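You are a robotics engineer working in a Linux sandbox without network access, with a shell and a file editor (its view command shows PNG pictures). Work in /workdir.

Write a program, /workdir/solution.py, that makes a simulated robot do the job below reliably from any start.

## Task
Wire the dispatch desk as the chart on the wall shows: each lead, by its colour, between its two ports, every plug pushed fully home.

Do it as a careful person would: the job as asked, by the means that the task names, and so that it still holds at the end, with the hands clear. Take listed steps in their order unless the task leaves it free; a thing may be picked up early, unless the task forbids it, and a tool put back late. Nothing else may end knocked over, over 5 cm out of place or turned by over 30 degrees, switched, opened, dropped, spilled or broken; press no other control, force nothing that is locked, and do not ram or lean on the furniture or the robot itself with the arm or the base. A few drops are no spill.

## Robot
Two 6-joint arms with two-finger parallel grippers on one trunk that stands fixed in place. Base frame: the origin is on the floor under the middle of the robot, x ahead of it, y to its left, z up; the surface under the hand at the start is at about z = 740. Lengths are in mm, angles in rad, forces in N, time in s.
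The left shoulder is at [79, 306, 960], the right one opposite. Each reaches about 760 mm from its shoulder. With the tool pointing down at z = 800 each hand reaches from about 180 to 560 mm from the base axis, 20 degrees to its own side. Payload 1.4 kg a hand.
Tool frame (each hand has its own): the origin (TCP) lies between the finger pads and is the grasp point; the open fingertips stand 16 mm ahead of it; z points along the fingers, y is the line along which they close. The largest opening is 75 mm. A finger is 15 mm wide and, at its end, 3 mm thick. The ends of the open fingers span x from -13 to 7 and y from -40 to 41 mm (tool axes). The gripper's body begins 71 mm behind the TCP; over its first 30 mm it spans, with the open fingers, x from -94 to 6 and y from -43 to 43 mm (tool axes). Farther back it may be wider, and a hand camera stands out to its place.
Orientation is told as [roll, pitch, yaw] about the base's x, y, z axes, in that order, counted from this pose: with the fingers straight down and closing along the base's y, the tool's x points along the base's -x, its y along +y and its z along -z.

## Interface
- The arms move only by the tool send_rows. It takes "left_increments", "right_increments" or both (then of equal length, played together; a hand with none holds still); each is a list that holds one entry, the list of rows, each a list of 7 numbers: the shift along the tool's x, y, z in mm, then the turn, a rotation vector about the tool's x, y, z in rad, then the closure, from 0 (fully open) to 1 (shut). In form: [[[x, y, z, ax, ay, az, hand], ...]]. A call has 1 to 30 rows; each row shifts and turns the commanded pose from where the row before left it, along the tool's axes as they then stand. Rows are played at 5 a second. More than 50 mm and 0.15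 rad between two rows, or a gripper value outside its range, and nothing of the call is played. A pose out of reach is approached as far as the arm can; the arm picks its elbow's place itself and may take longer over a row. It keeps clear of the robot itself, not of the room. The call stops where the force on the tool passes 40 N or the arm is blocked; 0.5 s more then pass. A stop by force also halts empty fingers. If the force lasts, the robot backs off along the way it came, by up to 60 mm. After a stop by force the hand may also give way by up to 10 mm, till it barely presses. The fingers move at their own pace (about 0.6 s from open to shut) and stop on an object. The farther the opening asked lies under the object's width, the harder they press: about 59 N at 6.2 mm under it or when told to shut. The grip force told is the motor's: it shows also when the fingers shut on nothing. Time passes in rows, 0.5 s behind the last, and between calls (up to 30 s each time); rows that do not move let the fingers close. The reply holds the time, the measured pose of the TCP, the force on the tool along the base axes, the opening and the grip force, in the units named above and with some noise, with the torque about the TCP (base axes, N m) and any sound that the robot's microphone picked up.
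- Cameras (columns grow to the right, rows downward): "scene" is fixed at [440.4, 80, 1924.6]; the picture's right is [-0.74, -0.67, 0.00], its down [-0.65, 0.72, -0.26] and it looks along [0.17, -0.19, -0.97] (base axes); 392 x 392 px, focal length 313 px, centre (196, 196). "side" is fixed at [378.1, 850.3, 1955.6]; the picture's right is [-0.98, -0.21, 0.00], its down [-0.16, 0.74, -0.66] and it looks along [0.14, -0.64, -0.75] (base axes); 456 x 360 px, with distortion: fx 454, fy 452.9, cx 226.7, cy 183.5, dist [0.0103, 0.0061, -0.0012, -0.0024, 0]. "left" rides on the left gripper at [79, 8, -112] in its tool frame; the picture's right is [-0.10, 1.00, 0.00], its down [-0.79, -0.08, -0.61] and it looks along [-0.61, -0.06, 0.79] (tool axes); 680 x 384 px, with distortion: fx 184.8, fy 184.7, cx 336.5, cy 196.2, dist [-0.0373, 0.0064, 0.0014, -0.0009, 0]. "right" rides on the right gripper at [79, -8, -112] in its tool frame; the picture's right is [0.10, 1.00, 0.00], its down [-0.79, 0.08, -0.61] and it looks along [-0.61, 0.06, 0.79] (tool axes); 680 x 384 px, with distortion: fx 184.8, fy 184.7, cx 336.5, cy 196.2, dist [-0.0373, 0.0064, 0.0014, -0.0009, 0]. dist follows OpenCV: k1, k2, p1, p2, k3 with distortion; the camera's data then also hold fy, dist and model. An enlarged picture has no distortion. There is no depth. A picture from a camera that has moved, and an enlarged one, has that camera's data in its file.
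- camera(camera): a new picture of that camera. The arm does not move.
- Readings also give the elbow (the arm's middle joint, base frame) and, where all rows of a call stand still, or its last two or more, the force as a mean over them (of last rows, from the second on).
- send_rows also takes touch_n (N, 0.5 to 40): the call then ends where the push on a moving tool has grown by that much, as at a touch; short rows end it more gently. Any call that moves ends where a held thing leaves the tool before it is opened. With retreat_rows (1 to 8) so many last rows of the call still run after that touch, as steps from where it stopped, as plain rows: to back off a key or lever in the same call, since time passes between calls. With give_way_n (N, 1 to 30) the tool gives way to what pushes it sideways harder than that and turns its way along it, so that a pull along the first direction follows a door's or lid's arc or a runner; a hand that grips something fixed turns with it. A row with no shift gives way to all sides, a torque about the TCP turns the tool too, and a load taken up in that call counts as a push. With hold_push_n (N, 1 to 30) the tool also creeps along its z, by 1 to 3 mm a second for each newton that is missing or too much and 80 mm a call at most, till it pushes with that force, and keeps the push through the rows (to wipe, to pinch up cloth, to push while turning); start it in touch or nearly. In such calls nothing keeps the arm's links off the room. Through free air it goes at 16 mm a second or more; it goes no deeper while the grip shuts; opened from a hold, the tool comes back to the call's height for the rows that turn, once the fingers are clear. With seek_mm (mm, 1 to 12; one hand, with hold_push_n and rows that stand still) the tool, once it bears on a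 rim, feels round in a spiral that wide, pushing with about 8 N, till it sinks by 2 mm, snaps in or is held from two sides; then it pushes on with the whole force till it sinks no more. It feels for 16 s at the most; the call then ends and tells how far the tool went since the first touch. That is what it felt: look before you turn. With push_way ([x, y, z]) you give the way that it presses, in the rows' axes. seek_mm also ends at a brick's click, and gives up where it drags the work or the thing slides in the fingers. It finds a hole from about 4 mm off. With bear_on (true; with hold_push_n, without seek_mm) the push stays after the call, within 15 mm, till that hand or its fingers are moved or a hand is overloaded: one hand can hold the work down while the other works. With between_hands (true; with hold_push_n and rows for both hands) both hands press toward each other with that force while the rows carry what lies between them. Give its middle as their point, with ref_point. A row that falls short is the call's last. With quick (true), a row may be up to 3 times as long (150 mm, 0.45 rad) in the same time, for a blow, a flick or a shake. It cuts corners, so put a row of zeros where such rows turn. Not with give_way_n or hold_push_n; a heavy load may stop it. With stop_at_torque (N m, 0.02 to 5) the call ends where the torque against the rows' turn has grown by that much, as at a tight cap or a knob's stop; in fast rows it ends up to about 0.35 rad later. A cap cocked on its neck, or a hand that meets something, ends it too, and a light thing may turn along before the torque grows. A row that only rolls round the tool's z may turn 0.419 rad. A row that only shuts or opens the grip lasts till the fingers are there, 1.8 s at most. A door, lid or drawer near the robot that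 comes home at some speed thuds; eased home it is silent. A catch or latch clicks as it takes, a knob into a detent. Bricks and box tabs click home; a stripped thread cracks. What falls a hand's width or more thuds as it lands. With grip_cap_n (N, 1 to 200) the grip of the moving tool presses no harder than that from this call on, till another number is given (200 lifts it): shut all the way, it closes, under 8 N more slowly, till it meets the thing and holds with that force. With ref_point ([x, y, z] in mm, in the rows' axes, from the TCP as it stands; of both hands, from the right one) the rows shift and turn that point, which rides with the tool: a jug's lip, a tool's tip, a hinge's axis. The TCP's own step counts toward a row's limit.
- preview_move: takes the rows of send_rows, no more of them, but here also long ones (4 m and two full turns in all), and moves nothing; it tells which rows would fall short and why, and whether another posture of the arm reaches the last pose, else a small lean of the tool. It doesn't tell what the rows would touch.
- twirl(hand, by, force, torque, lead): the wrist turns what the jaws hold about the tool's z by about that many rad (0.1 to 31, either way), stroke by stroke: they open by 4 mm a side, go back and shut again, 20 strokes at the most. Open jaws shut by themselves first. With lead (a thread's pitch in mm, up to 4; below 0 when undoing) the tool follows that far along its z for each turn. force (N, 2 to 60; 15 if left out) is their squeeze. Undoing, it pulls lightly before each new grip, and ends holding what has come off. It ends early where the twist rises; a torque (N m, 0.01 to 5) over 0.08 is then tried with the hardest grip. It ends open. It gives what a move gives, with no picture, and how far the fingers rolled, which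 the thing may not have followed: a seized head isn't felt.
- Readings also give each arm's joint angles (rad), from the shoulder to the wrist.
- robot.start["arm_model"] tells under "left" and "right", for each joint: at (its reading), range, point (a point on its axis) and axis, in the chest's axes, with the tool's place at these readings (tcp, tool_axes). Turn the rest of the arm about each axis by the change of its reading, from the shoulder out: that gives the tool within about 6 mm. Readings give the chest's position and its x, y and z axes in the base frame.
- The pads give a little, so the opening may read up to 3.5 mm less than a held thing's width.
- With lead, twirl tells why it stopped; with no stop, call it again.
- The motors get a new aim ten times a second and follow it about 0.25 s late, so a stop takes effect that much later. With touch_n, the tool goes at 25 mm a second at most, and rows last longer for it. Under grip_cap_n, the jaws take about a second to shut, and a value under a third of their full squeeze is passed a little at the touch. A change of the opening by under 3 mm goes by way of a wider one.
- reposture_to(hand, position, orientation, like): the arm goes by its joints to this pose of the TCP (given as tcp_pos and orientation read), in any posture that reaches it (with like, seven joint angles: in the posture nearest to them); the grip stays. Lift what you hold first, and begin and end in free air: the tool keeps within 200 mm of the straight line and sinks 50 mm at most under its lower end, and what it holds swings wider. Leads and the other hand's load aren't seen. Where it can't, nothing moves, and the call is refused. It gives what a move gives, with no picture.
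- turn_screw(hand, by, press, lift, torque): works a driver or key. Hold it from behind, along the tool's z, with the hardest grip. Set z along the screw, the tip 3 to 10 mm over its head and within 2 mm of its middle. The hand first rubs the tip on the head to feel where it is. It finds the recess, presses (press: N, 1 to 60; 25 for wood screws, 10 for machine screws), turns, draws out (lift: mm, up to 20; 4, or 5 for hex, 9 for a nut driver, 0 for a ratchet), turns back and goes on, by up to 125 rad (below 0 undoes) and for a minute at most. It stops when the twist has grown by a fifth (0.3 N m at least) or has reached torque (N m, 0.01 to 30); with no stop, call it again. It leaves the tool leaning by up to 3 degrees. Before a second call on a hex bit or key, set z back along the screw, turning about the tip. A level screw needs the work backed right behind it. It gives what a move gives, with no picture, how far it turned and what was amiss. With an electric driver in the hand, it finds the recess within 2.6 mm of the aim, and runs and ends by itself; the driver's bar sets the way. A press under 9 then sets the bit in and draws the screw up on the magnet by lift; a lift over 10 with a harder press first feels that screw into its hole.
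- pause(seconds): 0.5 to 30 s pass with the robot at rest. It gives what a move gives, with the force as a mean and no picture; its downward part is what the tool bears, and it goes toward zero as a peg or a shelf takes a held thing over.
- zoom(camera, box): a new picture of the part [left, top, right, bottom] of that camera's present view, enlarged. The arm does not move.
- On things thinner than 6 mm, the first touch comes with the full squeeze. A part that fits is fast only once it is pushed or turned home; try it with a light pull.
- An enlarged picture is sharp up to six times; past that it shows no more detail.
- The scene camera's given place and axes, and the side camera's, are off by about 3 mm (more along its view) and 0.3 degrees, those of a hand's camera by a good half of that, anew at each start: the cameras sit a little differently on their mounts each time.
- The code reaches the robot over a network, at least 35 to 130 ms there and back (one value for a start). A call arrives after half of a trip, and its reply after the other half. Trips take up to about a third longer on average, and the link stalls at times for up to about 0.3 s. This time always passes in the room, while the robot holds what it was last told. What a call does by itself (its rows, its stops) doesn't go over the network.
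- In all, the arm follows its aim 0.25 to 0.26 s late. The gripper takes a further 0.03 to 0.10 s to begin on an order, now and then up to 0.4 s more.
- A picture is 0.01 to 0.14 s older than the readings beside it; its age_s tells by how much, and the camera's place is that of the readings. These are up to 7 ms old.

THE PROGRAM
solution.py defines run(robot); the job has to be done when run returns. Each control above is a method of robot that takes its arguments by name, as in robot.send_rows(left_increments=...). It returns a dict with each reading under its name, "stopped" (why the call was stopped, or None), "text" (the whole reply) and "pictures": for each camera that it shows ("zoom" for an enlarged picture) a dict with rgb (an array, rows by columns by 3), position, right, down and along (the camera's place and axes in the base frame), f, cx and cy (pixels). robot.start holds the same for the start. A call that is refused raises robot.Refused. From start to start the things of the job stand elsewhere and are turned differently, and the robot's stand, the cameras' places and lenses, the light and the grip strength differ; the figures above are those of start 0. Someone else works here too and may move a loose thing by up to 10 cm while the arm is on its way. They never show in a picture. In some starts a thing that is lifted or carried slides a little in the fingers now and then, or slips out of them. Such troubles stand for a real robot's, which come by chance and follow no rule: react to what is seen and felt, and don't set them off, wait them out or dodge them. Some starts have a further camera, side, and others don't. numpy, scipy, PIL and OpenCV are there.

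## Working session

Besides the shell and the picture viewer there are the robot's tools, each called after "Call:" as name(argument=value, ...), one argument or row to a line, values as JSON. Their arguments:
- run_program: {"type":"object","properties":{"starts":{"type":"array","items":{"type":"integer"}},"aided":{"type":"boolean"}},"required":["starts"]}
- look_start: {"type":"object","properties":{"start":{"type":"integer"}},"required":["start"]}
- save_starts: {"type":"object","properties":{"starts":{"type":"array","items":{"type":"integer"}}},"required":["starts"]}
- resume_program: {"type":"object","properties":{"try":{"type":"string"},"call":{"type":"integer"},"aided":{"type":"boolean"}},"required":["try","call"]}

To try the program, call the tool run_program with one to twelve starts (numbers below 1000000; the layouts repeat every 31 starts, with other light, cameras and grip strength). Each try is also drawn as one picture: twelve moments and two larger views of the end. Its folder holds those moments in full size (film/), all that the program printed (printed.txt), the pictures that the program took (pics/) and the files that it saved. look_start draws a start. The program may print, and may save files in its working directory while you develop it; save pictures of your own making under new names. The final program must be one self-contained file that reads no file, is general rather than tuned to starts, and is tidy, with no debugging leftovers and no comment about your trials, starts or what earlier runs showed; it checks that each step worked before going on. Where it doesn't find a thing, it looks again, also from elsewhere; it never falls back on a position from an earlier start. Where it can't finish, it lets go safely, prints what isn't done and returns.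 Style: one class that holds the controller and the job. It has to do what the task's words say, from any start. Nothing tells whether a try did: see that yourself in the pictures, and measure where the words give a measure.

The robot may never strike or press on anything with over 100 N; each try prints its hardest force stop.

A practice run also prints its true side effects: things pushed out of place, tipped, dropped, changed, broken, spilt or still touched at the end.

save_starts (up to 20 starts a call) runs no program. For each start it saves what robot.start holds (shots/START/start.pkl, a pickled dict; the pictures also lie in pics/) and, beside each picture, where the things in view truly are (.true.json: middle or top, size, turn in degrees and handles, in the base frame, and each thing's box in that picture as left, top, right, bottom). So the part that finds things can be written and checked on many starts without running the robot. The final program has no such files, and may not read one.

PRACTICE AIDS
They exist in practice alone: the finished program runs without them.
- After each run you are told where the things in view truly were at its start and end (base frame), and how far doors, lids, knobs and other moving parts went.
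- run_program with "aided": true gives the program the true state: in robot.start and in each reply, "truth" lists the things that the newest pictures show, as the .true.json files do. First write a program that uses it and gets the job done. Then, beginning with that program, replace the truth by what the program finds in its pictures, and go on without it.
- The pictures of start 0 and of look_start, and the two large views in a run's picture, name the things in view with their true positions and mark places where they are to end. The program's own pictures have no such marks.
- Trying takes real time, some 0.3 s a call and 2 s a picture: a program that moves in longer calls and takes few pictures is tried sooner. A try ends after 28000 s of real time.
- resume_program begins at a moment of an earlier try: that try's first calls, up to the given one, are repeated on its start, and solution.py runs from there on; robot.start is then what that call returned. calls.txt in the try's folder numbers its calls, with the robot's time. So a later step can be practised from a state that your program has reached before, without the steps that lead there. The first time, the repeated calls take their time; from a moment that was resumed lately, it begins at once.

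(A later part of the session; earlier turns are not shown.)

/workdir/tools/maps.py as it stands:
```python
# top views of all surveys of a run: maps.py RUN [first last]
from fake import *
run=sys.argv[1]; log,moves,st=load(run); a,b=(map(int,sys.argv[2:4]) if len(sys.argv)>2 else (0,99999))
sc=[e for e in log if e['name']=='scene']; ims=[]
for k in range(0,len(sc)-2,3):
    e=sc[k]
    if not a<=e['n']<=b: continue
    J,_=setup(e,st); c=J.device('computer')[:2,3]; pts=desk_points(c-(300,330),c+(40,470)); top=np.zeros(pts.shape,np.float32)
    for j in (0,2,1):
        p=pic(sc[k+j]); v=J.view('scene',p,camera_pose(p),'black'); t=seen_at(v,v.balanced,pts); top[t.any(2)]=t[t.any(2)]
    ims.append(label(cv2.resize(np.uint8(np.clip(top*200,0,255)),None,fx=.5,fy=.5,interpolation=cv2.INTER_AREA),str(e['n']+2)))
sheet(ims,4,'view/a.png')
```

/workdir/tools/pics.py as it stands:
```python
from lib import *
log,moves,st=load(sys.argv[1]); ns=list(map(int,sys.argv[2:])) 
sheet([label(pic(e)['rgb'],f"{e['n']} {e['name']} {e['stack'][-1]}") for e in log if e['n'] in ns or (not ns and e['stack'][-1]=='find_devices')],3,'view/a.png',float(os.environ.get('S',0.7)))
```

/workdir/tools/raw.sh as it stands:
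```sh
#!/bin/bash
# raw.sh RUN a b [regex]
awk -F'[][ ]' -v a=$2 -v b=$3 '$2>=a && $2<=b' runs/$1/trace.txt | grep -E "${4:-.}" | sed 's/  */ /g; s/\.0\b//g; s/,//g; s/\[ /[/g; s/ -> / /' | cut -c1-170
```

Call:
resume_program(
  try="032_start48988",
  call=586,
  aided=true,
)

```text
start 48988: the program ran to its end; ended at 949 s after 166 calls; force stops 0; side effects: white lead b is still touched; picture: runs/033_start48988/film.png
truly, at the start (base frame, mm): white lead middle [238.0, -115.0, 743.0]; white plug middle [244.0, 30.0, 745.0], turned -2.0 degrees; white plug middle [232.0, -260.0, 745.0], turned 178.0 degrees; red lead middle [285.0, -208.0, 743.0]; red plug middle [293.0, -33.0, 746.0], turned -2.0 degrees; red plug middle [279.0, -384.0, 746.0], turned 178.0 degrees; yellow lead middle [322.0, -62.0, 743.0]; yellow plug middle [327.0, 85.0, 746.0], turned -2.0 degrees; yellow plug middle [316.0, -210.0, 746.0], turned 178.0 degrees; black lead middle [386.0, -117.0, 744.0]; black plug middle [411.0, 67.0, 746.0], turned -6.0 degrees; black plug middle [371.0, -302.0, 746.0], turned -179.0 degrees; green lead middle [396.0, -99.0, 742.0]; green plug middle [363.0, 146.0, 745.0], turned 3.0 degrees; green plug middle [438.0, -344.0, 745.0], turned -171.0 degrees; brown order box left inner wall middle [345.0, -480.0, 741.0], turned to -0.0 degrees (shut 90.0, open 0.0)
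truly, at the end (base frame, mm): white lead middle [380.0, -283.0, 820.0]; white plug middle [455.0, -216.0, 780.0], turned -84.0 degrees; white plug middle [354.0, -267.0, 808.0], turned 153.0 degrees; red lead middle [361.0, 107.0, 763.0]; red plug middle [454.0, 144.0, 780.0], turned -86.0 degrees; red plug middle [456.0, 70.0, 780.0], turned -90.0 degrees; yellow lead middle [376.0, -53.0, 770.0]; yellow plug middle [457.0, -20.0, 780.0], turned -90.0 degrees; yellow plug middle [457.0, -86.0, 780.0], turned -89.0 degrees; black lead middle [363.0, -49.0, 760.0]; black plug middle [456.0, 25.0, 780.0], turned -89.0 degrees; black plug middle [456.0, -128.0, 780.0], turned -89.0 degrees; green lead middle [367.0, 14.0, 764.0]; green plug middle [448.0, 204.0, 780.0], turned -86.0 degrees; green plug middle [456.0, -171.0, 780.0], turned -91.0 degrees; brown order box left inner wall middle [345.0, -480.0, 741.0], turned to -0.0 degrees (shut 90.0, open 0.0)
truly, parts that move: brown order box left inner wall turns from 90 (shut) to 0 (open) degrees: -0 at the start, -0 to -0 on the way, -0 at the end; brown order box left front ear turns from 90 (shut) to 0 (open) degrees: -0 at the start, -0 to -0 on the way, -0 at the end
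time cap
```

```bash
cd /workdir; python3 tools/story.py 033_start48988 | cut -c1-220; python3 tools/maps.py 033_start48988 0 2000; tools/raw.sh 033_start48988 586 2000 | head -70
```

```text
033_start48988
590/752 tug white 206 -240 745.: d0.8 w1.7
622/788 white scale R -20 180 14 0 10 185 258 -312 175: h.97 d3 w14.8 w14.8 LAY 341 -275 745 60 0 0 r 163  d6.7
672/846 white scale R 40 0 19 0 10 0 302 -248 95: h.93(p8 r-88) d0.3 w8.7 FLATgh w7 w12.8 w12.8 FLAT F m0.3?? !!the scale is not where it was LAY 330 -241 745 80 0 0 r 56 
[590 752] survey [-14.3 -6.5] 196 461 cpu 1.1
[590 752] search_from_above white 
[590 752] tug white [206. -240. 745.5]
[592 758] tug_goal right [273. -233. 745.5] [374. -316. 756.7] 68 140.71129804487182 200 
[599 767] descend 0.8 
[600 769] grip 0 1.7 z 0.7 [-0.3 0 1] 
[617 783] grip 20 19.7 z 13.3 [1.1 0.3 0.3] 
[622 788] survey [-14.3 -6.5] 196 461 
[622 788] search_from_above white (usb_c 258 -312 175 m0.94) 
[622 788] resting_place [330. -258. 745.] [60. 0. 0.] r 153 
[622 788] next_grasp 1 
[622 788] handle white scale ('right' -20 180 14 0) 10 185 [258. -312.] 175
[624 793] look_at_lying usb_c 0.97 [261.1 -314.3 746.7] [174. 1. 8.] TRUE [268 -310 748] yaw 174 tilt 90 
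[631 802] descend 3 
[632 804] grip 0 14.8 z 3.3 [1.7 -0.2 2.6] 
[633 806] grip 21.8 22 z 3.4 [1.5 -0.5 0.8] 
[635 808] grip 16.5 16.8 z 9.7 [-1 -0.9 0.2] 
[637 811] grip 0 14.8 z 3.4 [0.7 0 2.1] 
[638 813] resting_place [341. -275. 745.] [60. 0. 0.] r 163 
[666 837] descend 6.7 
[667 839] grip 20.7 20.6 z 7.8 [-0.2 -0.2 1.9] 
[672 846] survey [-14.3 -6.5] 196 461 
[672 846] search_from_above white (usb_c 302 -248 95 m0.97)(usb_c 302 -248 95 m0.97)(usb_c 302 -248 95 m0.98) cpu 2
[672 846] next_grasp 1 
[672 846] handle white scale ('right' 40 0 19 0) 10 0 [302. -248.] 95
[675 858] look_at_lying usb_c 0.93 [300.5 -245.4 747.4] [95. 8. -88.] TRUE [310 -247 747] yaw 109 tilt 90 
[682 867] descend 0.3 
[683 869] grip 0 8.7 z 0.6 [0.2 0.2 1.5] 
[684 870] turn_flat right
[684 870] meeting_place [360. -150. 850.] [90. -30. 0.] [array([-1. 0. 0.]) array([-0.  0.5 -0.9])] 
[696 887] find_offered [-0.9 -5.3 -2.1] TRUE [367 -156 846] yaw -1 tilt 123 
[700 893] grip 0 7 z 112.7 [-0.6 1.3 0.1] 
[701 894] grip 40 40 z 111.9 [-0.3 0.6 0.5] 
[703 897] grip 0 12.8 z 110.9 [-1.1 2.2 1.4] 
[704 898] grip 32 31.6 z 99 [-0.3 1.3 0] 
[708 906] grip 0 12.8 z 99.3 [-1.1 0.6 -0.2] 
[709 907] grip 24.8 24.9 z 107.9 [-0.2 0.1 -0.7] 
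[711 915] turn_flat False 
[712 915] measure_hold 0.3 [26. -0. -10.3 -0. 0. 0. ] 
[734 932] track [] 
[734 932] track [] 
[734 932] look_at_port False [-48.2 34.3 23. ] [479.8 -328.8 -4.4] TRUE [419 -284 803] yaw 176 tilt 90 dev [567 -329] -5 cpu 1.3
[740 938] track [] 
[740 938] track [] 
[740 938] look_at_port False [-51.1 -21.3 31.4] [479.8 -328.8 -4.4] TRUE [411 -338 811] yaw 177 tilt 90 cpu 1.4
[740 938] SETBACK the scale is not where it was
[740 938] resting_place [330. -241. 745.] [80. 0. 0.] r 56 
```

View /workdir/view/a.png

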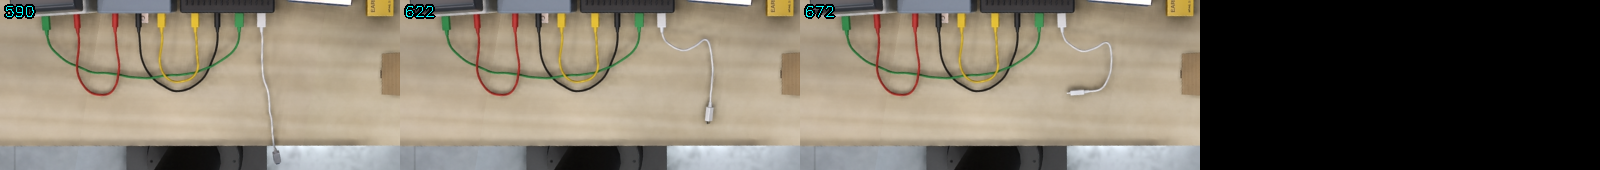

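```bash
cd /workdir && python3 tools/pics.py 033_start48988 712 734 740; cat src/b_faces.py
```

```text
# ----------------------------------------------------------------------------- the devices' fronts
# A device's frame lies on the desk under the middle of its front, with x pointing into the device.
# A port is (label, distance to the right of the middle, kind of plug). Greys are those of the
# front, its lettering and its vents.

DEVICES = {
    "printer": Record(size=(180, 125, 136), level=40.0, vents=14, vent_from=-47.0,
                      greys=(222, 35, 150), ports=(("USB", -31.0, "usb_c"), ("24 V", 29.0, "barrel"))),
    "power": Record(size=(110, 140, 78), level=40.0, vents=16, vent_from=-52.5,
                    greys=(118, 210, 78), ports=(("24 V", -46.0, "barrel"), ("12 V", -1.0, "barrel"),
                                                 ("NET", 44.0, "net"))),
    "computer": Record(size=(150, 180, 72), level=40.0, vents=0, vent_from=0.0,
                       greys=(50, 210, 50), ports=(("NET", -65.5, "net"), ("12 V", -22.5, "barrel"),
                                                   ("USB 1", 20.5, "usb_a"), ("USB 2", 63.5, "usb_a"))),
    "scale": Record(size=(160, 126, 79), level=40.0, vents=14, vent_from=-45.0,
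                    greys=(85, 210, 55), ports=(("USB", -1.0, "usb_c"),)),
}
HOLES = {"usb_a": (13.3, 5.5), "usb_c": (9.6, 3.6), "net": (12.8, 9.0), "barrel": (6.5, 6.5)}
LABEL_WIDTHS = {"USB": 27.3, "24 V": 27.7, "12 V": 27.3, "NET": 27.2, "USB 1": 33.9, "USB 2": 33.7}
LABEL_RISE, VENT_DROP, VENT_PITCH = 17.8, 27.0, 7.0
GLYPHS = {  # the advance and the outlines of each letter, in hundredths of the type size
    " ": (27.8,),
    "U": (72.2, "66,67 53,67 53,21 47,12 41,9 30,10 24,16 22,24 22,67 9,67 9,19 12,11 18,4 33,-1 "
                "45,0 56,4 62,10 67,23"),
    "S": (66.7, "20,66 13,62 8,56 7,47 9,40 18,33 43,26 48,21 48,16 44,11 38,9 24,10 15,18 5,17 "
                "5,13 12,4 20,1 38,-1 49,2 54,5 60,12 61,22 58,29 49,36 24,43 21,46 20,51 25,57 "
                "36,58 43,55 47,50 58,51 58,56 53,63 46,66 32,68"),
    "B": (72.2, "6,67 6,0 44,0 52,2 59,6 64,16 64,25 59,31 52,36 60,44 61,53 58,60 53,64 45,67",
          "19,30 46,29 51,24 51,17 48,12 42,10 19,10", "19,56 41,56 46,53 47,46 45,42 40,40 19,40"),
    "N": (72.2, "5,68 5,0 17,0 17,51 46,0 63,0 63,68 51,68 51,17 22,68"),
    "E": (66.7, "5,68 5,0 61,0 61,10 19,10 19,29 56,29 56,40 19,40 19,58 59,58 59,68"),
    "T": (61.1, "1,68 1,57 23,57 23,0 37,0 37,57 59,57 59,68"),
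    "V": (66.7, "-1,67 24,0 38,0 62,67 48,67 31,14 14,67"),
    "1": (55.6, "23,67 7,56 7,46 23,55 23,9 6,9 6,0 52,0 52,9 37,9 37,67"),
    "2": (55.6, "14,65 6,58 4,49 16,48 20,56 29,58 34,54 36,47 31,40 7,16 3,9 3,0 50,0 50,10 "
                "19,10 23,16 47,39 50,49 47,59 41,65 34,68 21,68"),
    "4": (55.6, "31,67 2,25 2,14 32,14 32,0 45,0 45,14 54,14 54,23 45,23 45,67", "32,53 32,23 12,23"),
}
SHEET = (-110.0, 85.0, 220, 100)  # left, top, width and height of a front's drawing


def label_outlines(text):
    """For each letter of a label its outlines in mm, the label being centred on the origin."""
    letters, pen = [], 0.0
    for letter in text:
        advance, *outlines = GLYPHS[letter]
        if outlines:
            letters.append([np.array([point.split(",") for point in outline.split()], float)
                            + (pen, -33.5) for outline in outlines])
        pen += advance
    left, right = letters[0][0][:, 0].min(), letters[-1][0][:, 0].max()
    size = LABEL_WIDTHS[text] / (right - left)
    return [[(outline - ((left + right) / 2, 0)) * size for outline in letter] for letter in letters]


def box_outline(x, z, width, height):
    return np.array([[-1, -1], [1, -1], [1, 1], [-1, 1]]) * (width / 2, height / 2) + (x, z)


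@lru_cache(maxsize=None)
def front_drawing(name, density):
    """A grey drawing of a device's front, and its marks as rows (right, up, half sizes)."""
    device, fine = DEVICES[name], 12
    ground, ink, vent = device.greys
    sheet = np.full((SHEET[3] * fine, SHEET[2] * fine), ground, np.uint8)
    marks = []

    def draw(outlines, grey):
        cv2.fillPoly(sheet, [np.int32(np.round(((outline - SHEET[:2]) * (fine, -fine) - 0.5) * 16))
                             for outline in outlines], grey, shift=4)

    def mark(outline, margin):
        low, high = outline.min(0), outline.max(0)
        marks.append([*(low + high) / 2, *((high - low) / 2 + margin)])

    angles = np.linspace(0, 2 * np.pi, 33)
    circle = np.column_stack([np.cos(angles), np.sin(angles)]) / 2
    for label, x, kind in device.ports:
        for letter in label_outlines(label):
            letter = [outline + (x, device.level + LABEL_RISE) for outline in letter]
            draw(letter, ink)
            mark(letter[0], 1.2)
        for rim, grey in ((1.3, 180), (0.0, 50)):
            size = np.add(HOLES[kind], rim)
            hole = (circle * size + (x, device.level) if kind == "barrel"
                    else box_outline(x, device.level, *size))
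            draw([hole], grey)
        mark(hole, 2.2)
    for index in range(device.vents):
        slot = box_outline(device.vent_from + VENT_PITCH * index, device.level - VENT_DROP, 3.1, 10.1)
        draw([slot], vent)
        mark(slot, 2.0)
    size = (round(SHEET[2] * density), round(SHEET[3] * density))
    return cv2.resize(sheet.astype(np.float32), size, interpolation=cv2.INTER_AREA), np.array(marks)


def on_front(right, up):
    """Points of a front in the device's frame."""
    return np.stack([np.zeros_like(right), -right, up], -1)


def front_view(picture, device_in_camera, density, margins=(0, 0)):
    """The picture laid flat on a device's front, to match its drawing, and where that is valid."""
    across, down = ((np.arange(round((size + 2 * margin) * density)) + 0.5) / density - margin
                    for size, margin in zip(SHEET[2:], margins))
    pixels = project(picture, apply(device_in_camera,
                                    on_front(*np.meshgrid(SHEET[0] + across, SHEET[1] - down))))
    grey = picture["rgb"] @ np.full(3, 1 / 3, np.float32)
    return sample(grey, pixels, cv2.INTER_CUBIC), in_picture(picture, pixels)


def pixel_size(picture, device_in_camera):
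    """How many mm of a front one pixel covers, across and up."""
    pixels = project(picture, apply(device_in_camera, [[0, 0, 40], [0, 1, 40], [0, 0, 41]]))
    return 1 / np.maximum(np.linalg.norm(pixels[1:] - pixels[0], axis=1), 1e-3)


def detail(image):
    return np.tanh((blur(image, 1.0) - blur(image, 3.0)) / 8)


@lru_cache(maxsize=None)
def front_pattern(name):
    """The marked part of a front's drawing: its corner, its detail and how much each pixel counts."""
    drawing, marks = front_drawing(name, 1)
    left, bottom = np.int32(((marks[:, :2] - marks[:, 2:]).min(0) - 3 - SHEET[:2]) * (1, -1))
    right, top = np.int32(((marks[:, :2] + marks[:, 2:]).max(0) + 2 - SHEET[:2]) * (1, -1))
    weight = np.ones_like(drawing)
    weight[int(SHEET[1] - DEVICES[name].level + VENT_DROP / 3):] = 0.15
    return left, top, detail(drawing)[top:bottom, left:right], weight[top:bottom, left:right]


def find_fronts(picture, names, planes, reach):
    """Slides fronts across and up by `reach` mm in each plane (a device's pose in the camera).

    Returns the best score and pose of each.
    """
    best = {name: (-1.0, planes[0]) for name in names}
    for plane in planes:
        seen, valid = front_view(picture, plane, 1, reach)
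        seen = detail(seen) * valid
        for name in names:
            left, top, wanted, weight = front_pattern(name)
            window = seen[top:, left:][:len(wanted) + 2 * reach[1], :wanted.shape[1] + 2 * reach[0]]
            energy = cv2.matchTemplate(window ** 2, weight, cv2.TM_CCORR) + (weight * wanted ** 2).sum()
            scores = 2 * cv2.matchTemplate(window, weight * wanted, cv2.TM_CCORR) / energy
            _, score, _, (column, row) = cv2.minMaxLoc(scores)
            if score > best[name][0]:
                best[name] = (score, plane @ pose(None, (0, reach[0] - column, reach[1] - row)))
    return best


def peak_offset(before, at, after):
    return 0.5 * (before - after) / np.minimum(before - 2 * at + after, -1e-9)


def match_marks(picture, name, device_in_camera, reach, with_vents):
    """Finds a front's marks within `reach` mm of where a pose puts them.

    Returns their places in the device's frame, their pixels and the pixels' uncertainty.
    """
    coarse = pixel_size(picture, device_in_camera)
    density = 4 if coarse.min() < 0.5 else 2
    drawing, marks = front_drawing(name, density)
    seen, valid = front_view(picture, device_in_camera, density)
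    soft = np.hypot(np.minimum(coarse, 3.0) * density * 0.8, 0.8)
    drawing, seen = cv2.GaussianBlur(drawing, (0, 0), soft[0], sigmaY=soft[1]), blur(seen, 0.8)
    span = int(np.ceil(reach * density))
    found = []
    for right, up, half_width, half_height in marks:
        left, stop = np.int32((right - SHEET[0] + np.array([-1, 1]) * half_width) * density + 0.5)
        top, bottom = np.int32((SHEET[1] - up + np.array([-1, 1]) * half_height) * density + 0.5)
        if not valid[top:bottom, left:stop].all() or (up < DEVICES[name].level - 1 and not with_vents):
            continue
        patch = drawing[top:bottom, left:stop]
        window = seen[top - span:bottom + span, left - span:stop + span]
        scores = cv2.matchTemplate(window, patch, cv2.TM_CCOEFF_NORMED)
        _, score, _, (column, row) = cv2.minMaxLoc(scores)
        contrast = window[row:row + patch.shape[0], column:column + patch.shape[1]].std() / patch.std()
        if score > 0.85 and contrast > 0.25 and 0 < column < 2 * span and 0 < row < 2 * span:
            across = column - span + peak_offset(*scores[row, column - 1:column + 2])
            down = row - span + peak_offset(*scores[row - 1:row + 2, column])
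            found.append([right, up, right + across / density, up - down / density, score])
    found = np.reshape(found, (-1, 5))
    pixels = project(picture, apply(device_in_camera, on_front(found[:, 2], found[:, 3])))
    doubt = np.hypot(0.15, 0.07 / coarse.mean()) * (1 + 12 * (1 - found[:, 4]))
    return on_front(found[:, 0], found[:, 1]), pixels, doubt


def front_marks(picture, name, device_in_camera):
    """The marks of a front that lies near a guess, matched again as its fitted pose improves.

    The letters and ports come first, since one vent looks like the next; only their whole row is distinct.
    """
    def residual(twist):
        seen = project(picture, apply(nudged(device_in_camera, twist), places))
        return np.r_[((seen - pixels) / doubt[:, None]).ravel(), twist / spread(6, 2)]

    for reach, with_vents in ((6.0, False), (3.0, False), (2.3, True), (1.5, True)):
        places, pixels, doubt = match_marks(picture, name, device_in_camera, reach, with_vents)
        if len(places):
            twist = solve(residual, np.zeros(6), spread(0.01, 0.01), 8, 2 * len(places) * (len(places) > 2))[0]
            device_in_camera = nudged(device_in_camera, twist)
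    vents = places[places[:, 2] < DEVICES[name].level - 1, 1]
    whole_row = len(vents) > 5 and np.ptp(vents) > VENT_PITCH * (DEVICES[name].vents - 1.5)
    return Record(places=places, pixels=pixels, doubt=doubt, pose=device_in_camera,
                  distinct=len(places) - len(vents) + whole_row)
```

View /workdir/view/a.png

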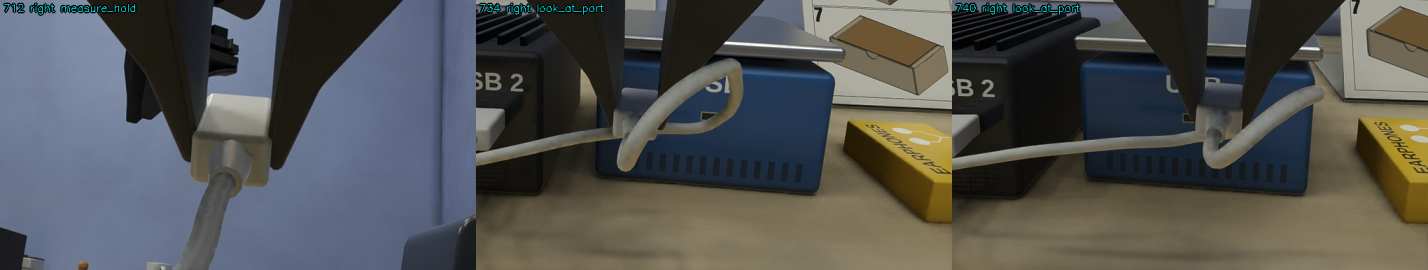

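```bash
cd /workdir; cat src/a_geom.py src/c_arm.py
```

```text
"""Wires the dispatch desk: finds each plug, carries it to its port and pushes it home."""

import re
from functools import lru_cache
from itertools import combinations, permutations, product
from types import SimpleNamespace as Record

import cv2
import numpy as np
from scipy import ndimage
from scipy.sparse.csgraph import dijkstra, minimum_spanning_tree
from scipy.spatial.distance import cdist
from scipy.spatial.transform import Rotation

DESK = 740.0
HANDS = ("left", "right")
UP = np.array([0.0, 0.0, 1.0])
TOOL_DOWN = np.diag([-1.0, 1.0, -1.0])


# ------------------------------------------------------------------------------ poses and cameras

def pose(rotation=None, place=(0, 0, 0)):
    """A rigid pose as a 4 x 4 matrix."""
    result = np.eye(4)
    if rotation is not None:
        result[:3, :3] = rotation
    result[:3, 3] = place
    return result


def inverse(frame):
    return pose(frame[:3, :3].T, -frame[:3, :3].T @ frame[:3, 3])


def apply(frame, points):
    return np.asarray(points, float) @ frame[:3, :3].T + frame[:3, 3]


def turn(vector):
    return cv2.Rodrigues(np.asarray(vector, float))[0]


def turn_vector(rotation):
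    return Rotation.from_matrix(rotation).as_rotvec()


def about(axis, degrees):
    return turn(np.eye(3)["xyz".index(axis)] * np.radians(degrees))


def wrap(degrees):
    return (degrees + 180.0) % 360.0 - 180.0


def heading(frame):
    """The direction of a frame's x axis seen from above, in degrees."""
    return np.degrees(np.arctan2(frame[1, 0], frame[0, 0]))


def flat(x, y, yaw, z=DESK):
    return pose(about("z", yaw), (x, y, z))


def shifted(frame, shift):
    return pose(frame[:3, :3], frame[:3, 3] + shift)


def nudged(frame, twist):
    """The frame shifted and turned about its own origin, both along the outer axes."""
    return pose(turn(twist[3:]) @ frame[:3, :3], frame[:3, 3] + twist[:3])


def twist_between(start, goal):
    return np.r_[goal[:3, 3] - start[:3, 3], turn_vector(goal[:3, :3] @ start[:3, :3].T)]


def spread(millimetres, degrees):
    """Standard deviations of a twist."""
    return np.r_[np.ones(3) * millimetres, np.ones(3) * np.radians(degrees)]


def camera_pose(picture):
    axes = np.column_stack([picture["right"], picture["down"], picture["along"]])
    return pose(Rotation.from_matrix(axes).as_matrix(), picture["position"])


def project(picture, points):
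    """Pixel coordinates (array indices) of points given in the camera's frame."""
    depth = np.maximum(points[..., 2], 1.0)
    x, y = points[..., 0] / depth, points[..., 1] / depth
    if "dist" in picture:
        k1, k2, p1, p2, k3 = picture["dist"]
        r2 = np.minimum(x * x + y * y, 9.0)
        gain = 1 + r2 * (k1 + r2 * (k2 + r2 * k3))
        x, y = (x * gain + 2 * p1 * x * y + p2 * (r2 + 2 * x * x),
                y * gain + p1 * (r2 + 2 * y * y) + 2 * p2 * x * y)
    return np.stack([picture["cx"] - 0.5 + picture["f"] * x,
                     picture["cy"] - 0.5 + picture.get("fy", picture["f"]) * y], -1)


def in_picture(picture, pixels, margin=1.0):
    rows, columns = picture["rgb"].shape[:2]
    return ((pixels >= margin) & (pixels <= np.array([columns, rows]) - 1 - margin)).all(-1)


def sample(image, pixels, interpolation=cv2.INTER_LINEAR):
    """The image's values at a two-dimensional array of pixel coordinates."""
    pixels = np.clip(pixels, -9, 9999).astype(np.float32)
    return cv2.remap(image, pixels[..., 0], pixels[..., 1], interpolation,
                     borderMode=cv2.BORDER_REPLICATE)


def blur(image, sigma):
    return cv2.GaussianBlur(image, (0, 0), sigma)


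def solve(residual, start, steps, rounds=6, robust=0):
    """Gauss-Newton; the first `robust` residuals count less where they are large.

    Returns the solution and its information matrix.
    """
    x = np.array(start, float)
    for _ in range(rounds):
        error = residual(x)
        slopes = np.column_stack([(residual(x + step) - error) / step.sum()
                                  for step in np.diag(steps)])
        weight = np.ones(len(error))
        weight[:robust] = 1 / (1 + (error[:robust] / 2) ** 2)
        information = slopes.T @ (weight[:, None] * slopes)
        x -= np.linalg.solve(information, slopes.T @ (weight * error))
    return x, information


# ---------------------------------------------------------------------------------------- the arm
# Joint angles here: base yaw, three pitches counted from straight up, wrist yaw, wrist roll.

STIFFNESS = np.array([80.0, 80.0, 80.0, 10.0, 10.0, 10.0]) * 1000  # N mm per rad
MID_POSTURE = np.array([0.0, 0.5, 1.7, 0.4, 0.0, 0.0])


def build_arm(model, chest):
    """Link lengths and joint limits from the robot's description of an arm."""
    joints = [0, 1, 3, 4, 5, 6]
    points, axes = np.array(model["point"])[joints] + chest, np.array(model["axis"])[joints]
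    tool = pose(Rotation.from_matrix(np.array(model["tool_axes"]).T).as_matrix(),
                np.add(model["tcp"], chest))
    wrist = points[5] + axes[5] * ((points[4] - points[5]) @ axes[5])
    base = np.r_[points[0, :2], points[1, 2]]
    chain = np.array([base, points[1], points[2], points[3], wrist])
    arm = Record(base=base, links=np.linalg.norm(np.diff(chain, axis=0), axis=1),
                 wrist=apply(inverse(tool), wrist))
    angles = joint_angles(arm, tool)
    signs = np.sign((arm_chain(arm, angles)[1] * axes).sum(1))
    room = np.array(model["range"])[joints] - np.array(model["at"])[joints, None]
    arm.limits = angles[:, None] + np.sort(room * signs[:, None], axis=1)
    return arm


def arm_chain(arm, angles):
    """The tool's pose, the joints' axes and a point on each axis."""
    frame, place = turn(UP * angles[0]), arm.base
    axes, points = [UP], [place]
    place = place + frame[:, 0] * arm.links[0]
    for angle, length in zip(angles[1:4], arm.links[1:]):
        axes.append(frame[:, 1])
        points.append(place)
        frame = frame @ turn((0, angle, 0))
        place = place + frame[:, 2] * length
    axes.append(frame[:, 0])
    frame = frame @ turn((angles[4], 0, 0)) @ turn((0, 0, angles[5]))
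    return (pose(frame, place - frame @ arm.wrist), np.array(axes + [frame[:, 2]]),
            np.array(points + [place, place]))


def joint_angles(arm, tool):
    """Inverse kinematics with the elbow up; out of reach, the elbow comes out straight."""
    wrist = apply(tool, arm.wrist) - arm.base
    yaw = np.arctan2(wrist[1], wrist[0])
    local = turn(-UP * yaw) @ tool[:3, :3]
    pitch = np.arctan2(local[0, 2], local[2, 2]) % (2 * np.pi)
    offset, upper, fore, short = arm.links
    out = np.hypot(*wrist[:2]) - offset - short * np.sin(pitch)
    up = wrist[2] - short * np.cos(pitch)
    elbow = np.arccos(np.clip((out ** 2 + up ** 2 - upper ** 2 - fore ** 2) / (2 * upper * fore), -1, 1))
    shoulder = np.arctan2(out, up) - np.arctan2(fore * np.sin(elbow), upper + fore * np.cos(elbow))
    return np.array([yaw, shoulder, elbow, pitch - shoulder - elbow,
                     -np.arcsin(np.clip(local[1, 2], -1, 1)), np.arctan2(local[1, 0], local[1, 1])])


def joint_torques(arm, angles, force, point=(0, 0, 0)):
    """The torques (N mm) with which a point of the tool exerts a force."""
    tool, axes, points = arm_chain(arm, angles)
    return np.cross(axes, apply(tool, point) - points) @ force


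def joint_errors(arm, angles, errors):
    """How far the joints stand from their readings: by offset, by gain and by the arm's weight."""
    tool, axes, points = arm_chain(arm, angles)
    masses = ((points[1:3].mean(0), 1.2, 2), (points[2:4].mean(0), 0.9, 3), (points[4], 0.5, 4),
              (apply(tool, (-40, 0, -110)), 1.0, 6))
    load = np.zeros(6)
    for place, mass, carriers in masses:
        lever = (place - points[:carriers]) * mass * 9.81e-3
        load[:carriers] += lever[:, 0] * axes[:carriers, 1] - lever[:, 1] * axes[:carriers, 0]
    return errors[:6] + errors[6:12] * (angles - MID_POSTURE) + errors[12:18] * load


def joint_room(arm, angles):
    """How far (rad) a posture is from the nearest joint limit or a stretched elbow."""
    return min((angles - arm.limits[:, 0]).min(), (arm.limits[:, 1] - angles).min(), (angles[2] - 0.3) / 2)


def leaning(place, yaw, lean):
    """A pose of the tool with the fingers pointing down and `lean` degrees ahead."""
    return pose(about("z", yaw) @ about("y", -lean) @ TOOL_DOWN, place)


def corners(*ranges):
    return np.stack(np.meshgrid(*ranges), -1).reshape(-1, 3).astype(float)


FINGERTIP = np.array([[7.0, 0.0, 16.7], [-6.0, 0.0, 16.7]])
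BEAM = (np.eye(4), (-200, -435, 0), (172, 435, 876))  # where the robot keeps its hands out


@lru_cache(maxsize=None)
def hand_shape(opening):
    """Points on the fingers, the gripper's body, the wrist and the camera, in the tool's frame."""
    fingers = [corners((7, -6 - 0.9 * back), np.array([-1, 1]) * (opening / 2 + 3 + 0.28 * back), 16.7 - back)
               for back in (0, 12, 25, 45, 65, 87)]
    return np.vstack(fingers + [corners((-94, -44, 6), (-47, 0, 47), (-71, -117)),
                                corners((-80, -8), (-36, 36), (-160, -205)),
                                corners((35, 65, 88), (-20, 20), (-102, -138))])


def hand_points(arm, tool, opening):
    """Points on the hand at a pose and on the wrist's motor, which does not roll with it."""
    motor = corners(-90, (-28, 28), (-28, 28)) @ turn(UP * joint_angles(arm, tool)[5]) + arm.wrist
    return apply(tool, np.vstack([hand_shape(opening), motor]))


def clearance(points, boxes):
    """The least distance from any of the points to any box, given as (frame, low, high)."""
    least = np.inf
    for frame, low, high in boxes:
        local = apply(inverse(frame), points)
        beyond = np.maximum(low - local, local - high)
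        least = min(least, (np.linalg.norm(np.maximum(beyond, 0), axis=1)
                            + np.minimum(beyond.max(1), 0)).min())
    return least
```

```bash
cd /workdir && cat src/d_plugs.py; cat build.sh
```

```text
# -------------------------------------------------------------------------------------- the plugs
# A plug's frame lies in the middle of its shoulder, with x pointing out through its metal tip.

PLUGS = {"usb_a": Record(width=17.0, height=10.0, tip=(9.0, 12.0, 4.5)),
         "usb_c": Record(width=14.0, height=10.0, tip=(6.5, 8.3, 2.6)),
         "net": Record(width=14.0, height=12.0, tip=(13.0, 11.7, 8.0)),
         "barrel": Record(width=12.0, height=12.0, tip=(9.5, 5.5, 5.5))}
BODY, TAIL = 28.0, 38.0  # from the shoulder to the end of the body, and to the start of the cable
MAP_LEVEL = DESK + 5.5
DESK_COLOUR = np.array([0.93, 0.855, 0.735], np.float32)  # with a white plug as 1


def ramp(values, zero, one):
    return np.clip((values - zero) / (one - zero), 0, 1)


def desk_colour(rgb):
    """The colour of the bare desk in a picture that shows much of it."""
    pixels = rgb[::3, ::3].reshape(-1, 3).astype(np.float32) + 1
    tints = np.log(pixels[:, ::2] / pixels[:, 1:2])
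    likely = pixels[:, 1] > 0.6 * np.percentile(pixels[:, 1], 85)
    middle = np.log(DESK_COLOUR[::2] / DESK_COLOUR[1]) - (0.0, 0.05)
    for radius in (0.25, 0.12, 0.08, 0.06):
        near = likely & (np.linalg.norm(tints - middle, axis=1) < radius)
        if near.sum() < 50:
            return None
        middle = np.median(tints[near], axis=0)
    return np.median(pixels[near], axis=0)


def likeness(balanced, colour):
    """How much each pixel looks like a lead of this colour, from 0 to 1."""
    red, green, blue = np.moveaxis(balanced, -1, 0)
    if colour == "red":
        return ramp((red - np.maximum(green, blue)) / (red + 0.08), 0.3, 0.5)
    if colour == "green":
        return ramp((green - np.maximum(red, blue)) / (green + 0.08), 0.08, 0.28)
    if colour == "yellow":
        return (ramp((green - blue) / (green + 0.08), 0.33, 0.53)
                * ramp(red / (green + 0.01), 0.8, 1.0) * ramp(green / (red + 0.01), 0.5, 0.65))
    if colour == "white":
        return (ramp(np.abs(red - blue + 0.01) / (red + 0.05), 0.16, 0.08) * ramp(green, 0.35, 0.55)
                * ramp(np.abs(2 * green - red - blue) / (green + 0.05), 0.3, 0.2))
    return ramp(balanced.max(-1), 0.5, 0.26)


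@lru_cache(maxsize=None)
def plug_parts(kind):
    """Points whose convex hulls are a plug's body, its strain relief, its tip and its cable's start."""
    def section(x, width, height, round_):
        angles = np.linspace(0, 2 * np.pi, 40, endpoint=False)
        outline = (np.column_stack([np.cos(angles), np.sin(angles)]) * (width / 2, height / 2)
                   if round_ else box_outline(0, 0, width, height))
        return np.column_stack([np.full(len(outline), x), outline])

    plug, round_, edge = PLUGS[kind], kind == "barrel", 1.2
    body = []
    for angle in np.radians([0, 30, 60, 90]):
        along, inset = edge * (1 - np.cos(angle)), 2 * edge * (1 - np.sin(angle))
        body += [section(x, plug.width - inset, plug.height - inset, round_)
                 for x in (-along, along - BODY)]
    if not round_:
        ball = np.array([turn(UP * yaw) @ (np.cos(pitch), 0, np.sin(pitch))
                         for yaw in np.radians(range(0, 360, 30))
                         for pitch in np.radians(range(-90, 91, 30))])
        corners = np.vstack([section(x, plug.width - 2 * edge, plug.height - 2 * edge, False)
                             for x in (-edge, edge - BODY)])
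        body = [corner + edge * ball for corner in corners]
    return (np.vstack(body),
            np.vstack([section(-BODY, 7.6, 7.6, True), section(-TAIL, 5.6, 5.6, True)]),
            np.vstack([section(x, *plug.tip[1:], round_) for x in (0, plug.tip[0] - 1)]),
            np.vstack([section(-TAIL, 4.5, 4.5, True), section(-TAIL - 14, 8, 8, True)]))


def plug_outline(picture, kind, plug_in_camera, spacing=1.0):
    """Points of a plug on its outline as seen, with their outward normals in the picture."""
    parts = plug_parts(kind)
    flats = [project(picture, apply(plug_in_camera, part)).astype(np.float32) for part in parts]
    hulls = [cv2.convexHull(pixels, returnPoints=False)[:, 0] for pixels in flats]
    scale = picture["f"] / max(plug_in_camera[2, 3], 30.0)
    hiding = (0, 1, 3) if inverse(plug_in_camera)[0, 3] < 0 else (0, 1, 2, 3)
    places, normals = [], []
    for index in (0, 1):
        ring = np.r_[hulls[index], hulls[index][0]]
        sides = np.diff(flats[index][ring], axis=0)
        lengths = np.linalg.norm(sides, axis=1) + 1e-6
        run = np.r_[0, np.cumsum(lengths)]
        at = np.arange(0, run[-1], max(spacing * scale, run[-1] / 200))
        side = np.searchsorted(run, at, "right") - 1
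        points = np.column_stack([np.interp(at, run, values) for values in parts[index][ring].T])
        free = [all(cv2.pointPolygonTest(flats[other][hulls[other]], tuple(pixel), True) < -0.2 * scale
                    for other in hiding if other != index)
                for pixel in project(picture, apply(plug_in_camera, points))]
        places.append(points[free])
        normals.append((sides[side, ::-1] * (1, -1) / lengths[side, None])[free])
    return np.vstack(places), np.vstack(normals), scale


def prepared(picture, camera, colour, desk):
    """What the plug finders need of a picture, for one colour."""
    balanced = blur(picture["rgb"].astype(np.float32), 0.6) * (DESK_COLOUR / desk)
    return Record(picture=picture, camera=camera, balanced=balanced, like=likeness(balanced, colour))


def seen_at(view, image, points):
    """One of a view's images at a two-dimensional array of points; zero where they are out of sight."""
    local = apply(inverse(view.camera), points)
    pixels = project(view.picture, local)
    values = sample(image, pixels)
    values[~in_picture(view.picture, pixels) | (local[..., 2] < 40)] = 0
    return values


def grid(*ranges):
    """All shifts within (reach, step) along x, y and z."""
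    return corners(*[np.arange(-int(reach / step), int(reach / step) + 1) * step for reach, step in ranges])


def outline_scores(view, kind, plug, shifts):
    """For each shift of a plug, how much more its colour shows within its outline than around it."""
    local = inverse(view.camera) @ plug
    places, normals, scale = plug_outline(view.picture, kind, local, 2.0)
    pixels = project(view.picture, apply(local, places) + (shifts @ view.camera[:3, :3])[:, None])
    return np.mean([sample(view.like, pixels - step * normals) - sample(view.like, pixels + step * normals)
                    for step in (max(0.7 * scale, 1.2), max(1.8 * scale, 2.0))], axis=(0, 2))


def search_plug(view, kind, guesses, shifts, count=1):
    """Tries each guess of a plug's pose with all shifts; returns the best as (score, pose)."""
    results = []
    for guess in guesses:
        scores = outline_scores(view, kind, guess, shifts)
        results.append((scores.max(), shifted(guess, shifts[scores.argmax()])))
    return sorted(results, key=lambda result: -result[0])[:count]


def outline_edges(view, kind, plug, reach):
    """Finds the edges within `reach` mm of a plug's outline."""
    local = inverse(view.camera) @ plug
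    places, normals, scale = plug_outline(view.picture, kind, local)
    pixels = project(view.picture, apply(local, places))
    step = max(0.5, 0.08 * scale)
    gap, span = int(round(max(1.5, 0.45 * scale) / step)), int(max(2.0, reach * scale) / step)
    across = np.arange(-span - gap, span + gap + 1) * step
    lines = [pixels[:, None] + across[:, None] * normals[:, None]
             + part * scale * (normals[:, ::-1] * (1, -1))[:, None] for part in (-0.3, 0, 0.3)]
    shades = np.mean([sample(view.balanced, line) for line in lines], axis=0)
    likes = np.mean([sample(view.like, line) for line in lines], axis=0)
    dim, light = np.sqrt(shades + 0.02) * 1.5, shades ** 2
    strength, slope = (np.linalg.norm(ndimage.gaussian_filter1d(values, 1.3, axis=1, order=1), axis=2)[:, gap:-gap]
                       for values in (dim, light))
    border = likes[:, :-2 * gap] * (1.25 - likes[:, 2 * gap:])
    rows, best = np.arange(len(places)), (strength * border)[:, 1:-1].argmax(1) + 1
    for _ in range(3):
        best = np.clip(best + np.argmax([slope[rows, best + k] for k in (-1, 0, 1)], axis=0) - 1,
                       1, 2 * span - 1)
    offset = best - span + np.clip(peak_offset(*[slope[rows, best + k] for k in (-1, 0, 1)]), -1, 1)
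    contrast = np.linalg.norm(dim[rows, best] - dim[rows, best + 2 * gap], axis=1) + 1e-6
    doubt = np.hypot(0.3, 0.08 * scale) * (1 + 0.05 / contrast) / np.sqrt(border[rows, best] + 1e-3)
    wanted = in_picture(view.picture, pixels, 3)
    good = wanted & (border[rows, best] > 0.14) & (contrast > 0.05)
    return Record(places=places[good], normals=normals[good], doubt=doubt[good], wanted=places[wanted],
                  pixels=(pixels + normals * (offset * step)[:, None])[good])


def fit_plug(view, kind, prior, deviations):
    """Fits a plug's pose to its edges; `deviations` bound it around `prior`, in the plug's axes.

    A colour may seem to swell or shrink the plug a little. The fit's quality is the share of
    the outline that lies on edges, the front end counting more.
    """
    def placed(x):
        return prior @ middle @ pose(turn(x[3:6]), x[:3]) @ inverse(middle)

    def misfit(x):
        seen = project(view.picture, apply(inverse(view.camera) @ placed(x), edges.places))
        return (((seen - edges.pixels) * edges.normals).sum(1) + x[6]) / edges.doubt

    middle, twist, deviations = pose(None, (-BODY / 2, 0, 0)), np.zeros(7), np.r_[deviations, 0.6]
    for reach in (2.0, 1.2, 0.7):
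        edges = outline_edges(view, kind, placed(twist), reach)
        if len(edges.places) < 12:
            return Record(kind=kind, pose=prior, quality=0.0)
        twist = solve(lambda x: np.r_[misfit(x), x / deviations], twist, deviations / 500, 5, len(edges.places))[0]
    agreed = edges.places[np.abs(misfit(twist)) < 2.5]
    front = (agreed[:, 0] > -2).sum() / max((edges.wanted[:, 0] > -2).sum(), 3)
    return Record(kind=kind, pose=placed(twist),
                  quality=0.75 * len(agreed) / len(edges.wanted) + 0.25 * front
                  - 0.004 * np.sum((twist / deviations) ** 2))


def turned(middle, yaw, pitch=0.0, roll=0.0):
    """The pose of a plug by the middle of its body; a pitch above zero dips the tip."""
    return pose(about("z", yaw) @ about("y", pitch) @ about("x", roll), middle) @ pose(None, (BODY / 2, 0, 0))


def lying(kind, place, yaw, pitch=0.0, roll=0.0):
    """The pose of a plug that rests on the desk with the middle of its body over a place."""
    plug = turned((*place[:2], DESK), yaw, pitch, roll)
    return shifted(plug, UP * (DESK - apply(plug, np.vstack(plug_parts(kind)[:3]))[:, 2].min()))


def middle_of(plug):
    return apply(plug, (-BODY / 2, 0, 0))


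def attitude(plug):
    """A plug's yaw, pitch and roll in degrees; both ways up count as the same."""
    yaw, pitch, roll = Rotation.from_matrix(plug[:3, :3]).as_euler("ZYX", degrees=True)
    return yaw, pitch, wrap(2 * roll) / 2


def desk_points(low, high):
    """A millimetre grid at the height of a lying plug's middle, indexed by x and y."""
    x, y = np.meshgrid(np.arange(low[0], high[0]), np.arange(low[1], high[1]), indexing="ij")
    return np.stack([x, y, np.full(x.shape, MAP_LEVEL)], -1)


def cast(camera, points):
    """The desk points that lie behind these points, as a camera sees them."""
    rays = points - camera[:3, 3]
    return camera[:3, 3] + rays * (MAP_LEVEL - camera[2, 3]) / rays[:, 2:]


def fit_lying(view, kind, guesses, shifts, count=3):
    """The best fit of a lying plug near some guesses; its merit is 1 where all of it shows."""
    rays = np.array([[(-TAIL - run * np.cos(bend), run * np.sin(bend), -1) for run in (3, 7, 11, 15)]
                     for bend in np.linspace(-0.5, 0.5, 9)])
    best = Record(kind=kind, pose=guesses[0], merit=0.0)
    for score, guess in search_plug(view, kind, guesses, shifts, count):
        if score > 0.25:
            fit = fit_plug(view, kind, guess, spread([6, 6, 2], [6, 3, 10]))
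            level = turned(middle_of(fit.pose), *attitude(fit.pose)[:2])
            fit.merit = (0.45 * outline_scores(view, kind, fit.pose, np.zeros((1, 3)))[0] + 0.35 * fit.quality
                         + 0.2 * seen_at(view, view.like, apply(level, rays)).mean(1).max())
            best = max(best, fit, key=lambda each: each.merit)
    return best


def fit_tilted(view, level_fit):
    """The better of a level fit and the best fit of that plug tipped or rolled."""
    if not 0 < level_fit.merit < 0.96:
        return level_fit
    kind, middle = level_fit.kind, middle_of(level_fit.pose)
    rolls = (0,) if kind == "barrel" else (0, 22, -22, 45, -45, 68, -68, 90)
    guesses = [lying(kind, middle, heading(level_fit.pose) + yaw, pitch, roll)
               for yaw, pitch, roll in product((-6, 0, 6), (-8, 0, 9, 18), rolls)]
    fit = fit_lying(view, kind, guesses, grid((14, 1.0), (14, 1.0), (0, 1)), 6)
    return fit if fit.merit > level_fit.merit + 0.04 + 0.005 * abs(attitude(fit.pose)[1]) else level_fit


def find_lying(view, kind, points, allowed):
    """The plugs of a view's colour that lie on the allowed part of a grid of desk points."""
    thick = blur(seen_at(view, view.like, points) * allowed, 3.5)
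    blobs = blur(thick, 2) - blur(thick, 12)
    peaks = np.argwhere((blobs == ndimage.maximum_filter(blobs, 17)) & (blobs > 0.2) & (thick > 0.52))
    fits = []
    for peak in sorted(map(tuple, peaks), key=lambda at: -blobs[at])[:6]:
        fit = fit_lying(view, kind, [lying(kind, points[peak], yaw) for yaw in range(0, 360, 12)],
                        grid((10, 1.25), (10, 1.25), (0, 1)))
        fits.append(fit_tilted(view, fit) if blobs[peak] > 0.5 and fit.merit < 0.75 else fit)
    return [fit for fit in fits if fit.merit > 0.58]


@lru_cache(maxsize=None)
def body_rim(kind):
    """Points round the section of a plug's body, with their outward normals."""
    plug = PLUGS[kind]
    radius = plug.width / 2 if kind == "barrel" else 1.2
    angles = np.linspace(0, 2 * np.pi, 64, endpoint=False)
    ways = np.column_stack([0 * angles, np.cos(angles) * plug.width, np.sin(angles) * plug.height]) / 2
    ways /= np.maximum(np.abs(np.cos(angles)), np.abs(np.sin(angles)))[:, None]
    reach = np.array([0, plug.width / 2 - radius, plug.height / 2 - radius])
    core = np.clip(ways, -reach, reach)
    normals = (ways - core) / np.linalg.norm(ways - core, axis=1, keepdims=True)
    return core + radius * normals, normals


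def rim_scores(view, plug, places, normals, shifts):
    """For each shift of a plug, in its own axes, how well these rim points lie on edges of its colour."""
    def beside(image, way):
        return [seen_at(view, image, apply(plug, places + side * way + shifts[:, None])) for side in (-1, 1)]

    across, along = (np.linalg.norm(np.subtract(*beside(view.shades, 0.3 * way)), axis=2)
                     for way in (normals, np.cross(normals, (1, 0, 0))))
    inside, outside = beside(view.like, 0.7 * normals)
    return np.mean((across - along) / (across + along + 0.15) * (0.6 + 0.4 * inside) + 0.4 * (inside - outside), 1)


def rear_scores(view, kind, face, shifts):
    places, normals = body_rim(kind)
    beside_cable = np.abs(places[:, 1]) > 3
    return rim_scores(view, face, places[beside_cable], normals[beside_cable], shifts)


def rear_faces(view, kind, prior):
    """The likeliest poses of a held plug's rear face, at different heights, each with its score."""
    shifts, rolls = grid((6, 3), (1.5, 0.3), (9, 0.3)), np.array([0] if kind == "barrel" else [0, 6, -6, 12, -12])
    faces = [prior @ pose(about("x", roll), (0.8 - BODY, 0, 0)) for roll in rolls]
    scores = (np.array([rear_scores(view, kind, face, shifts) for face in faces])
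              - np.linalg.norm(shifts[:, :2] / (50, 20), axis=1) - np.abs(rolls[:, None]) / 150)
    found = []
    for _ in range(4):
        face, shift = np.unravel_index(scores.argmax(), scores.shape)
        found.append((scores.max(), faces[face] @ pose(None, shifts[shift])))
        scores[:, np.abs(shifts[:, 2] - shifts[shift, 2]) < 1.7] = -1
    return found


def fit_held(view, earlier, kind, prior):
    """Finds a plug between the fingers: its place by its rear face, its pitch by its front edge.

    The top mirrors what lies ahead, so its edge is also sought in earlier views of the same hold.
    """
    def front_scores(each):
        return (rim_scores(each, ahead, places[top], normals[top], shifts)
                - 0.3 * seen_at(each, each.like, apply(ahead, beyond)).mean(1))

    (places, normals), size, length = body_rim(kind), PLUGS[kind], BODY - 1.6
    view.shades = np.log(blur(view.balanced, view.picture["f"] / 1000) + 0.05)
    top = (normals[:, 2] > 0.7) & (np.abs(places[:, 1]) < size.width / 2 - 1.8)
    shifts, faces, fits = grid((0, 1), (0.6, 0.3), (13, 0.15)), rear_faces(view, kind, prior), []
    beyond = corners(0, range(-3, 4), np.arange(1, 6) + size.height / 2) + shifts[:, None]
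    view.rear_score = faces[0][0]
    for rear, face in faces:
        eye, ahead = apply(inverse(face), view.camera[:3, 3]), face @ pose(None, (length, 0, 0))
        top_shown = shifts[:, 2] - length * (eye[2] - size.height / 2) / eye[0]
        alike = [each for each in earlier
                 if rear_scores(each, kind, face, grid((0, 1), (0.3, 0.3), (0.3, 0.3))).max() > 0.8 * each.rear_score]
        front = np.mean([front_scores(each) for each in [view] + alike], axis=0)
        front = np.where(top_shown < 2.2, np.minimum(front, 0.3), front) - (top_shown < -1)
        slid = (inverse(prior) @ face)[2, 3] + shifts[:, 2] / 3
        scores = front + rear - np.linalg.norm(shifts / (1, 10, 45), axis=1) - np.abs(slid) / 25
        _, left, up = shifts[scores.argmax()] / length
        fits.append(Record(pose=face @ pose(turn((0, -up, left))) @ pose(None, (BODY - 0.8, 0, 0)), score=scores.max()))
    return max(fits, key=lambda fit: fit.score)


def find_fingertip(view, tip):
    """How well a fingertip stands out, and how far from its place it is seen, in a view in the tool's frame."""
    backs, mirror = np.arange(1.5, 13, 1.5)[:, None], (1, np.sign(tip[1]), 1)
    places = np.vstack([(0, 1.3, 0) + backs * (0, 0.165, -1), (0, -1.5, 0) + backs * (-1, 0, -0.1),
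                        corners(0, np.linspace(-0.6, 0.8, 6), 0)])
    normals = np.repeat([(0, 1, 0), (0, -1, 0), (1, 0, 0.3)], (8, 8, 6), axis=0)
    shifts, shade = grid((7, 0.2), (6, 0.2), (0, 1)), np.log(view.balanced.max(-1) + 0.05)
    scores = np.mean([np.tanh(np.subtract(*(seen_at(view, shade, tip + (places + way * normals) * mirror + shifts[:, None])
                                            for way in (step, -step)))) for step in (0.35, 0.9)], axis=(0, 2))
    return scores.max(), shifts[scores.argmax()]


def find_cable(like, points):
    """Places along the thin lines in a map of one colour, with the lines' directions in degrees."""
    xx, xy, yy = (ndimage.gaussian_filter(like, 2.5, order) for order in ((2, 0), (1, 1), (0, 2)))
    ridge = np.hypot(xx - yy, 2 * xy) - xx - yy
    on = (ridge > 0.08) & (ridge > 0.93 * ndimage.maximum_filter(ridge, 5)) & (blur(like, 4) < 0.57)
    return points[on], np.degrees(np.arctan2(2 * xy, xx - yy)[on] / 2)


def along_cable(spots, start):
    """How far some places on a cable are from a start, by way of the cable and across its gaps."""
    places = np.vstack([start, spots])[:, :2]
    steps = cdist(places, places) + 0.01
    links = (steps < 8) | (minimum_spanning_tree(steps).toarray() > 0)
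    return dijkstra(steps * links, directed=False, indices=0)[1:]


def lead_pieces(own, rest):
    """Numbers the pieces of a lead in its map, leaving out specks and what has more of the other colours."""
    labels = ndimage.label((own > 0.4) & (own > rest - 0.3), np.ones((3, 3)))[0]
    kept = [label for label, box in enumerate(ndimage.find_objects(labels), 1)
            if max(labels[box].shape) > 22 and (own[box] - rest[box])[labels[box] == label].mean() > 0.55]
    return labels * np.isin(labels, kept)


def follow_lead(labels, passable, inland):
    """The pixels along a lead's pieces from end to end, and the steps between them at which it is hidden.

    It is followed from the piece that lies most out in the open, as `inland` tells.
    """
    pixels = np.argwhere(labels)
    pixels = pixels[::len(pixels) // 700 + 1]
    pieces, steps = labels[tuple(pixels.T)], cdist(pixels, pixels)
    bridged = np.all([passable[tuple(np.int32(part * pixels + (1 - part) * pixels[:, None]).T)]
                      for part in (0.2, 0.4, 0.6, 0.8)], axis=0)
    costs = (steps + 2 * np.maximum(0, steps - 5)) * ((steps < 12) | (bridged & (steps < 150)))
    course = [np.argmax(pieces == np.bincount(pieces, inland[tuple(pixels.T)]).argmax())]
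    for _ in range(2):
        far, before = dijkstra(costs, indices=course[0], return_predecessors=True)
        course = [np.argmax(np.where(np.isinf(far), -1, far))]
    while before[course[-1]] >= 0:
        course.append(before[course[-1]])
    return pixels[course], np.flatnonzero(np.diff(pieces[course]))


def same_plug(one, other):
    along, across = np.abs(about("z", -heading(one)) @ (middle_of(other) - middle_of(one)))[:2]
    return along < 24 and across < 9


def grasp_on(height, yaw, lean, at):
    """The tool's pose on a plug: fingertips level with its underside, `at` mm behind the shoulder."""
    tool = leaning((0, 0, 0), yaw, lean)
    tips = apply(tool, FINGERTIP)
    touch = np.average(tips, axis=0, weights=np.exp(-tips[:, 2] / 5))
    return shifted(tool, (-at - touch[0], 0, -height / 2 - tips[:, 2].min()))
#!/bin/bash
cd /workdir
if [ "$1" = dev ]; then cat src/*.py dev/trace.py $2 > solution.py; else cat src/*.py > solution.py; printf '\n\ndef run(robot):\n    DeskWiring(robot).run()\n' >> solution.py; fi
python -m py_compile solution.py
```

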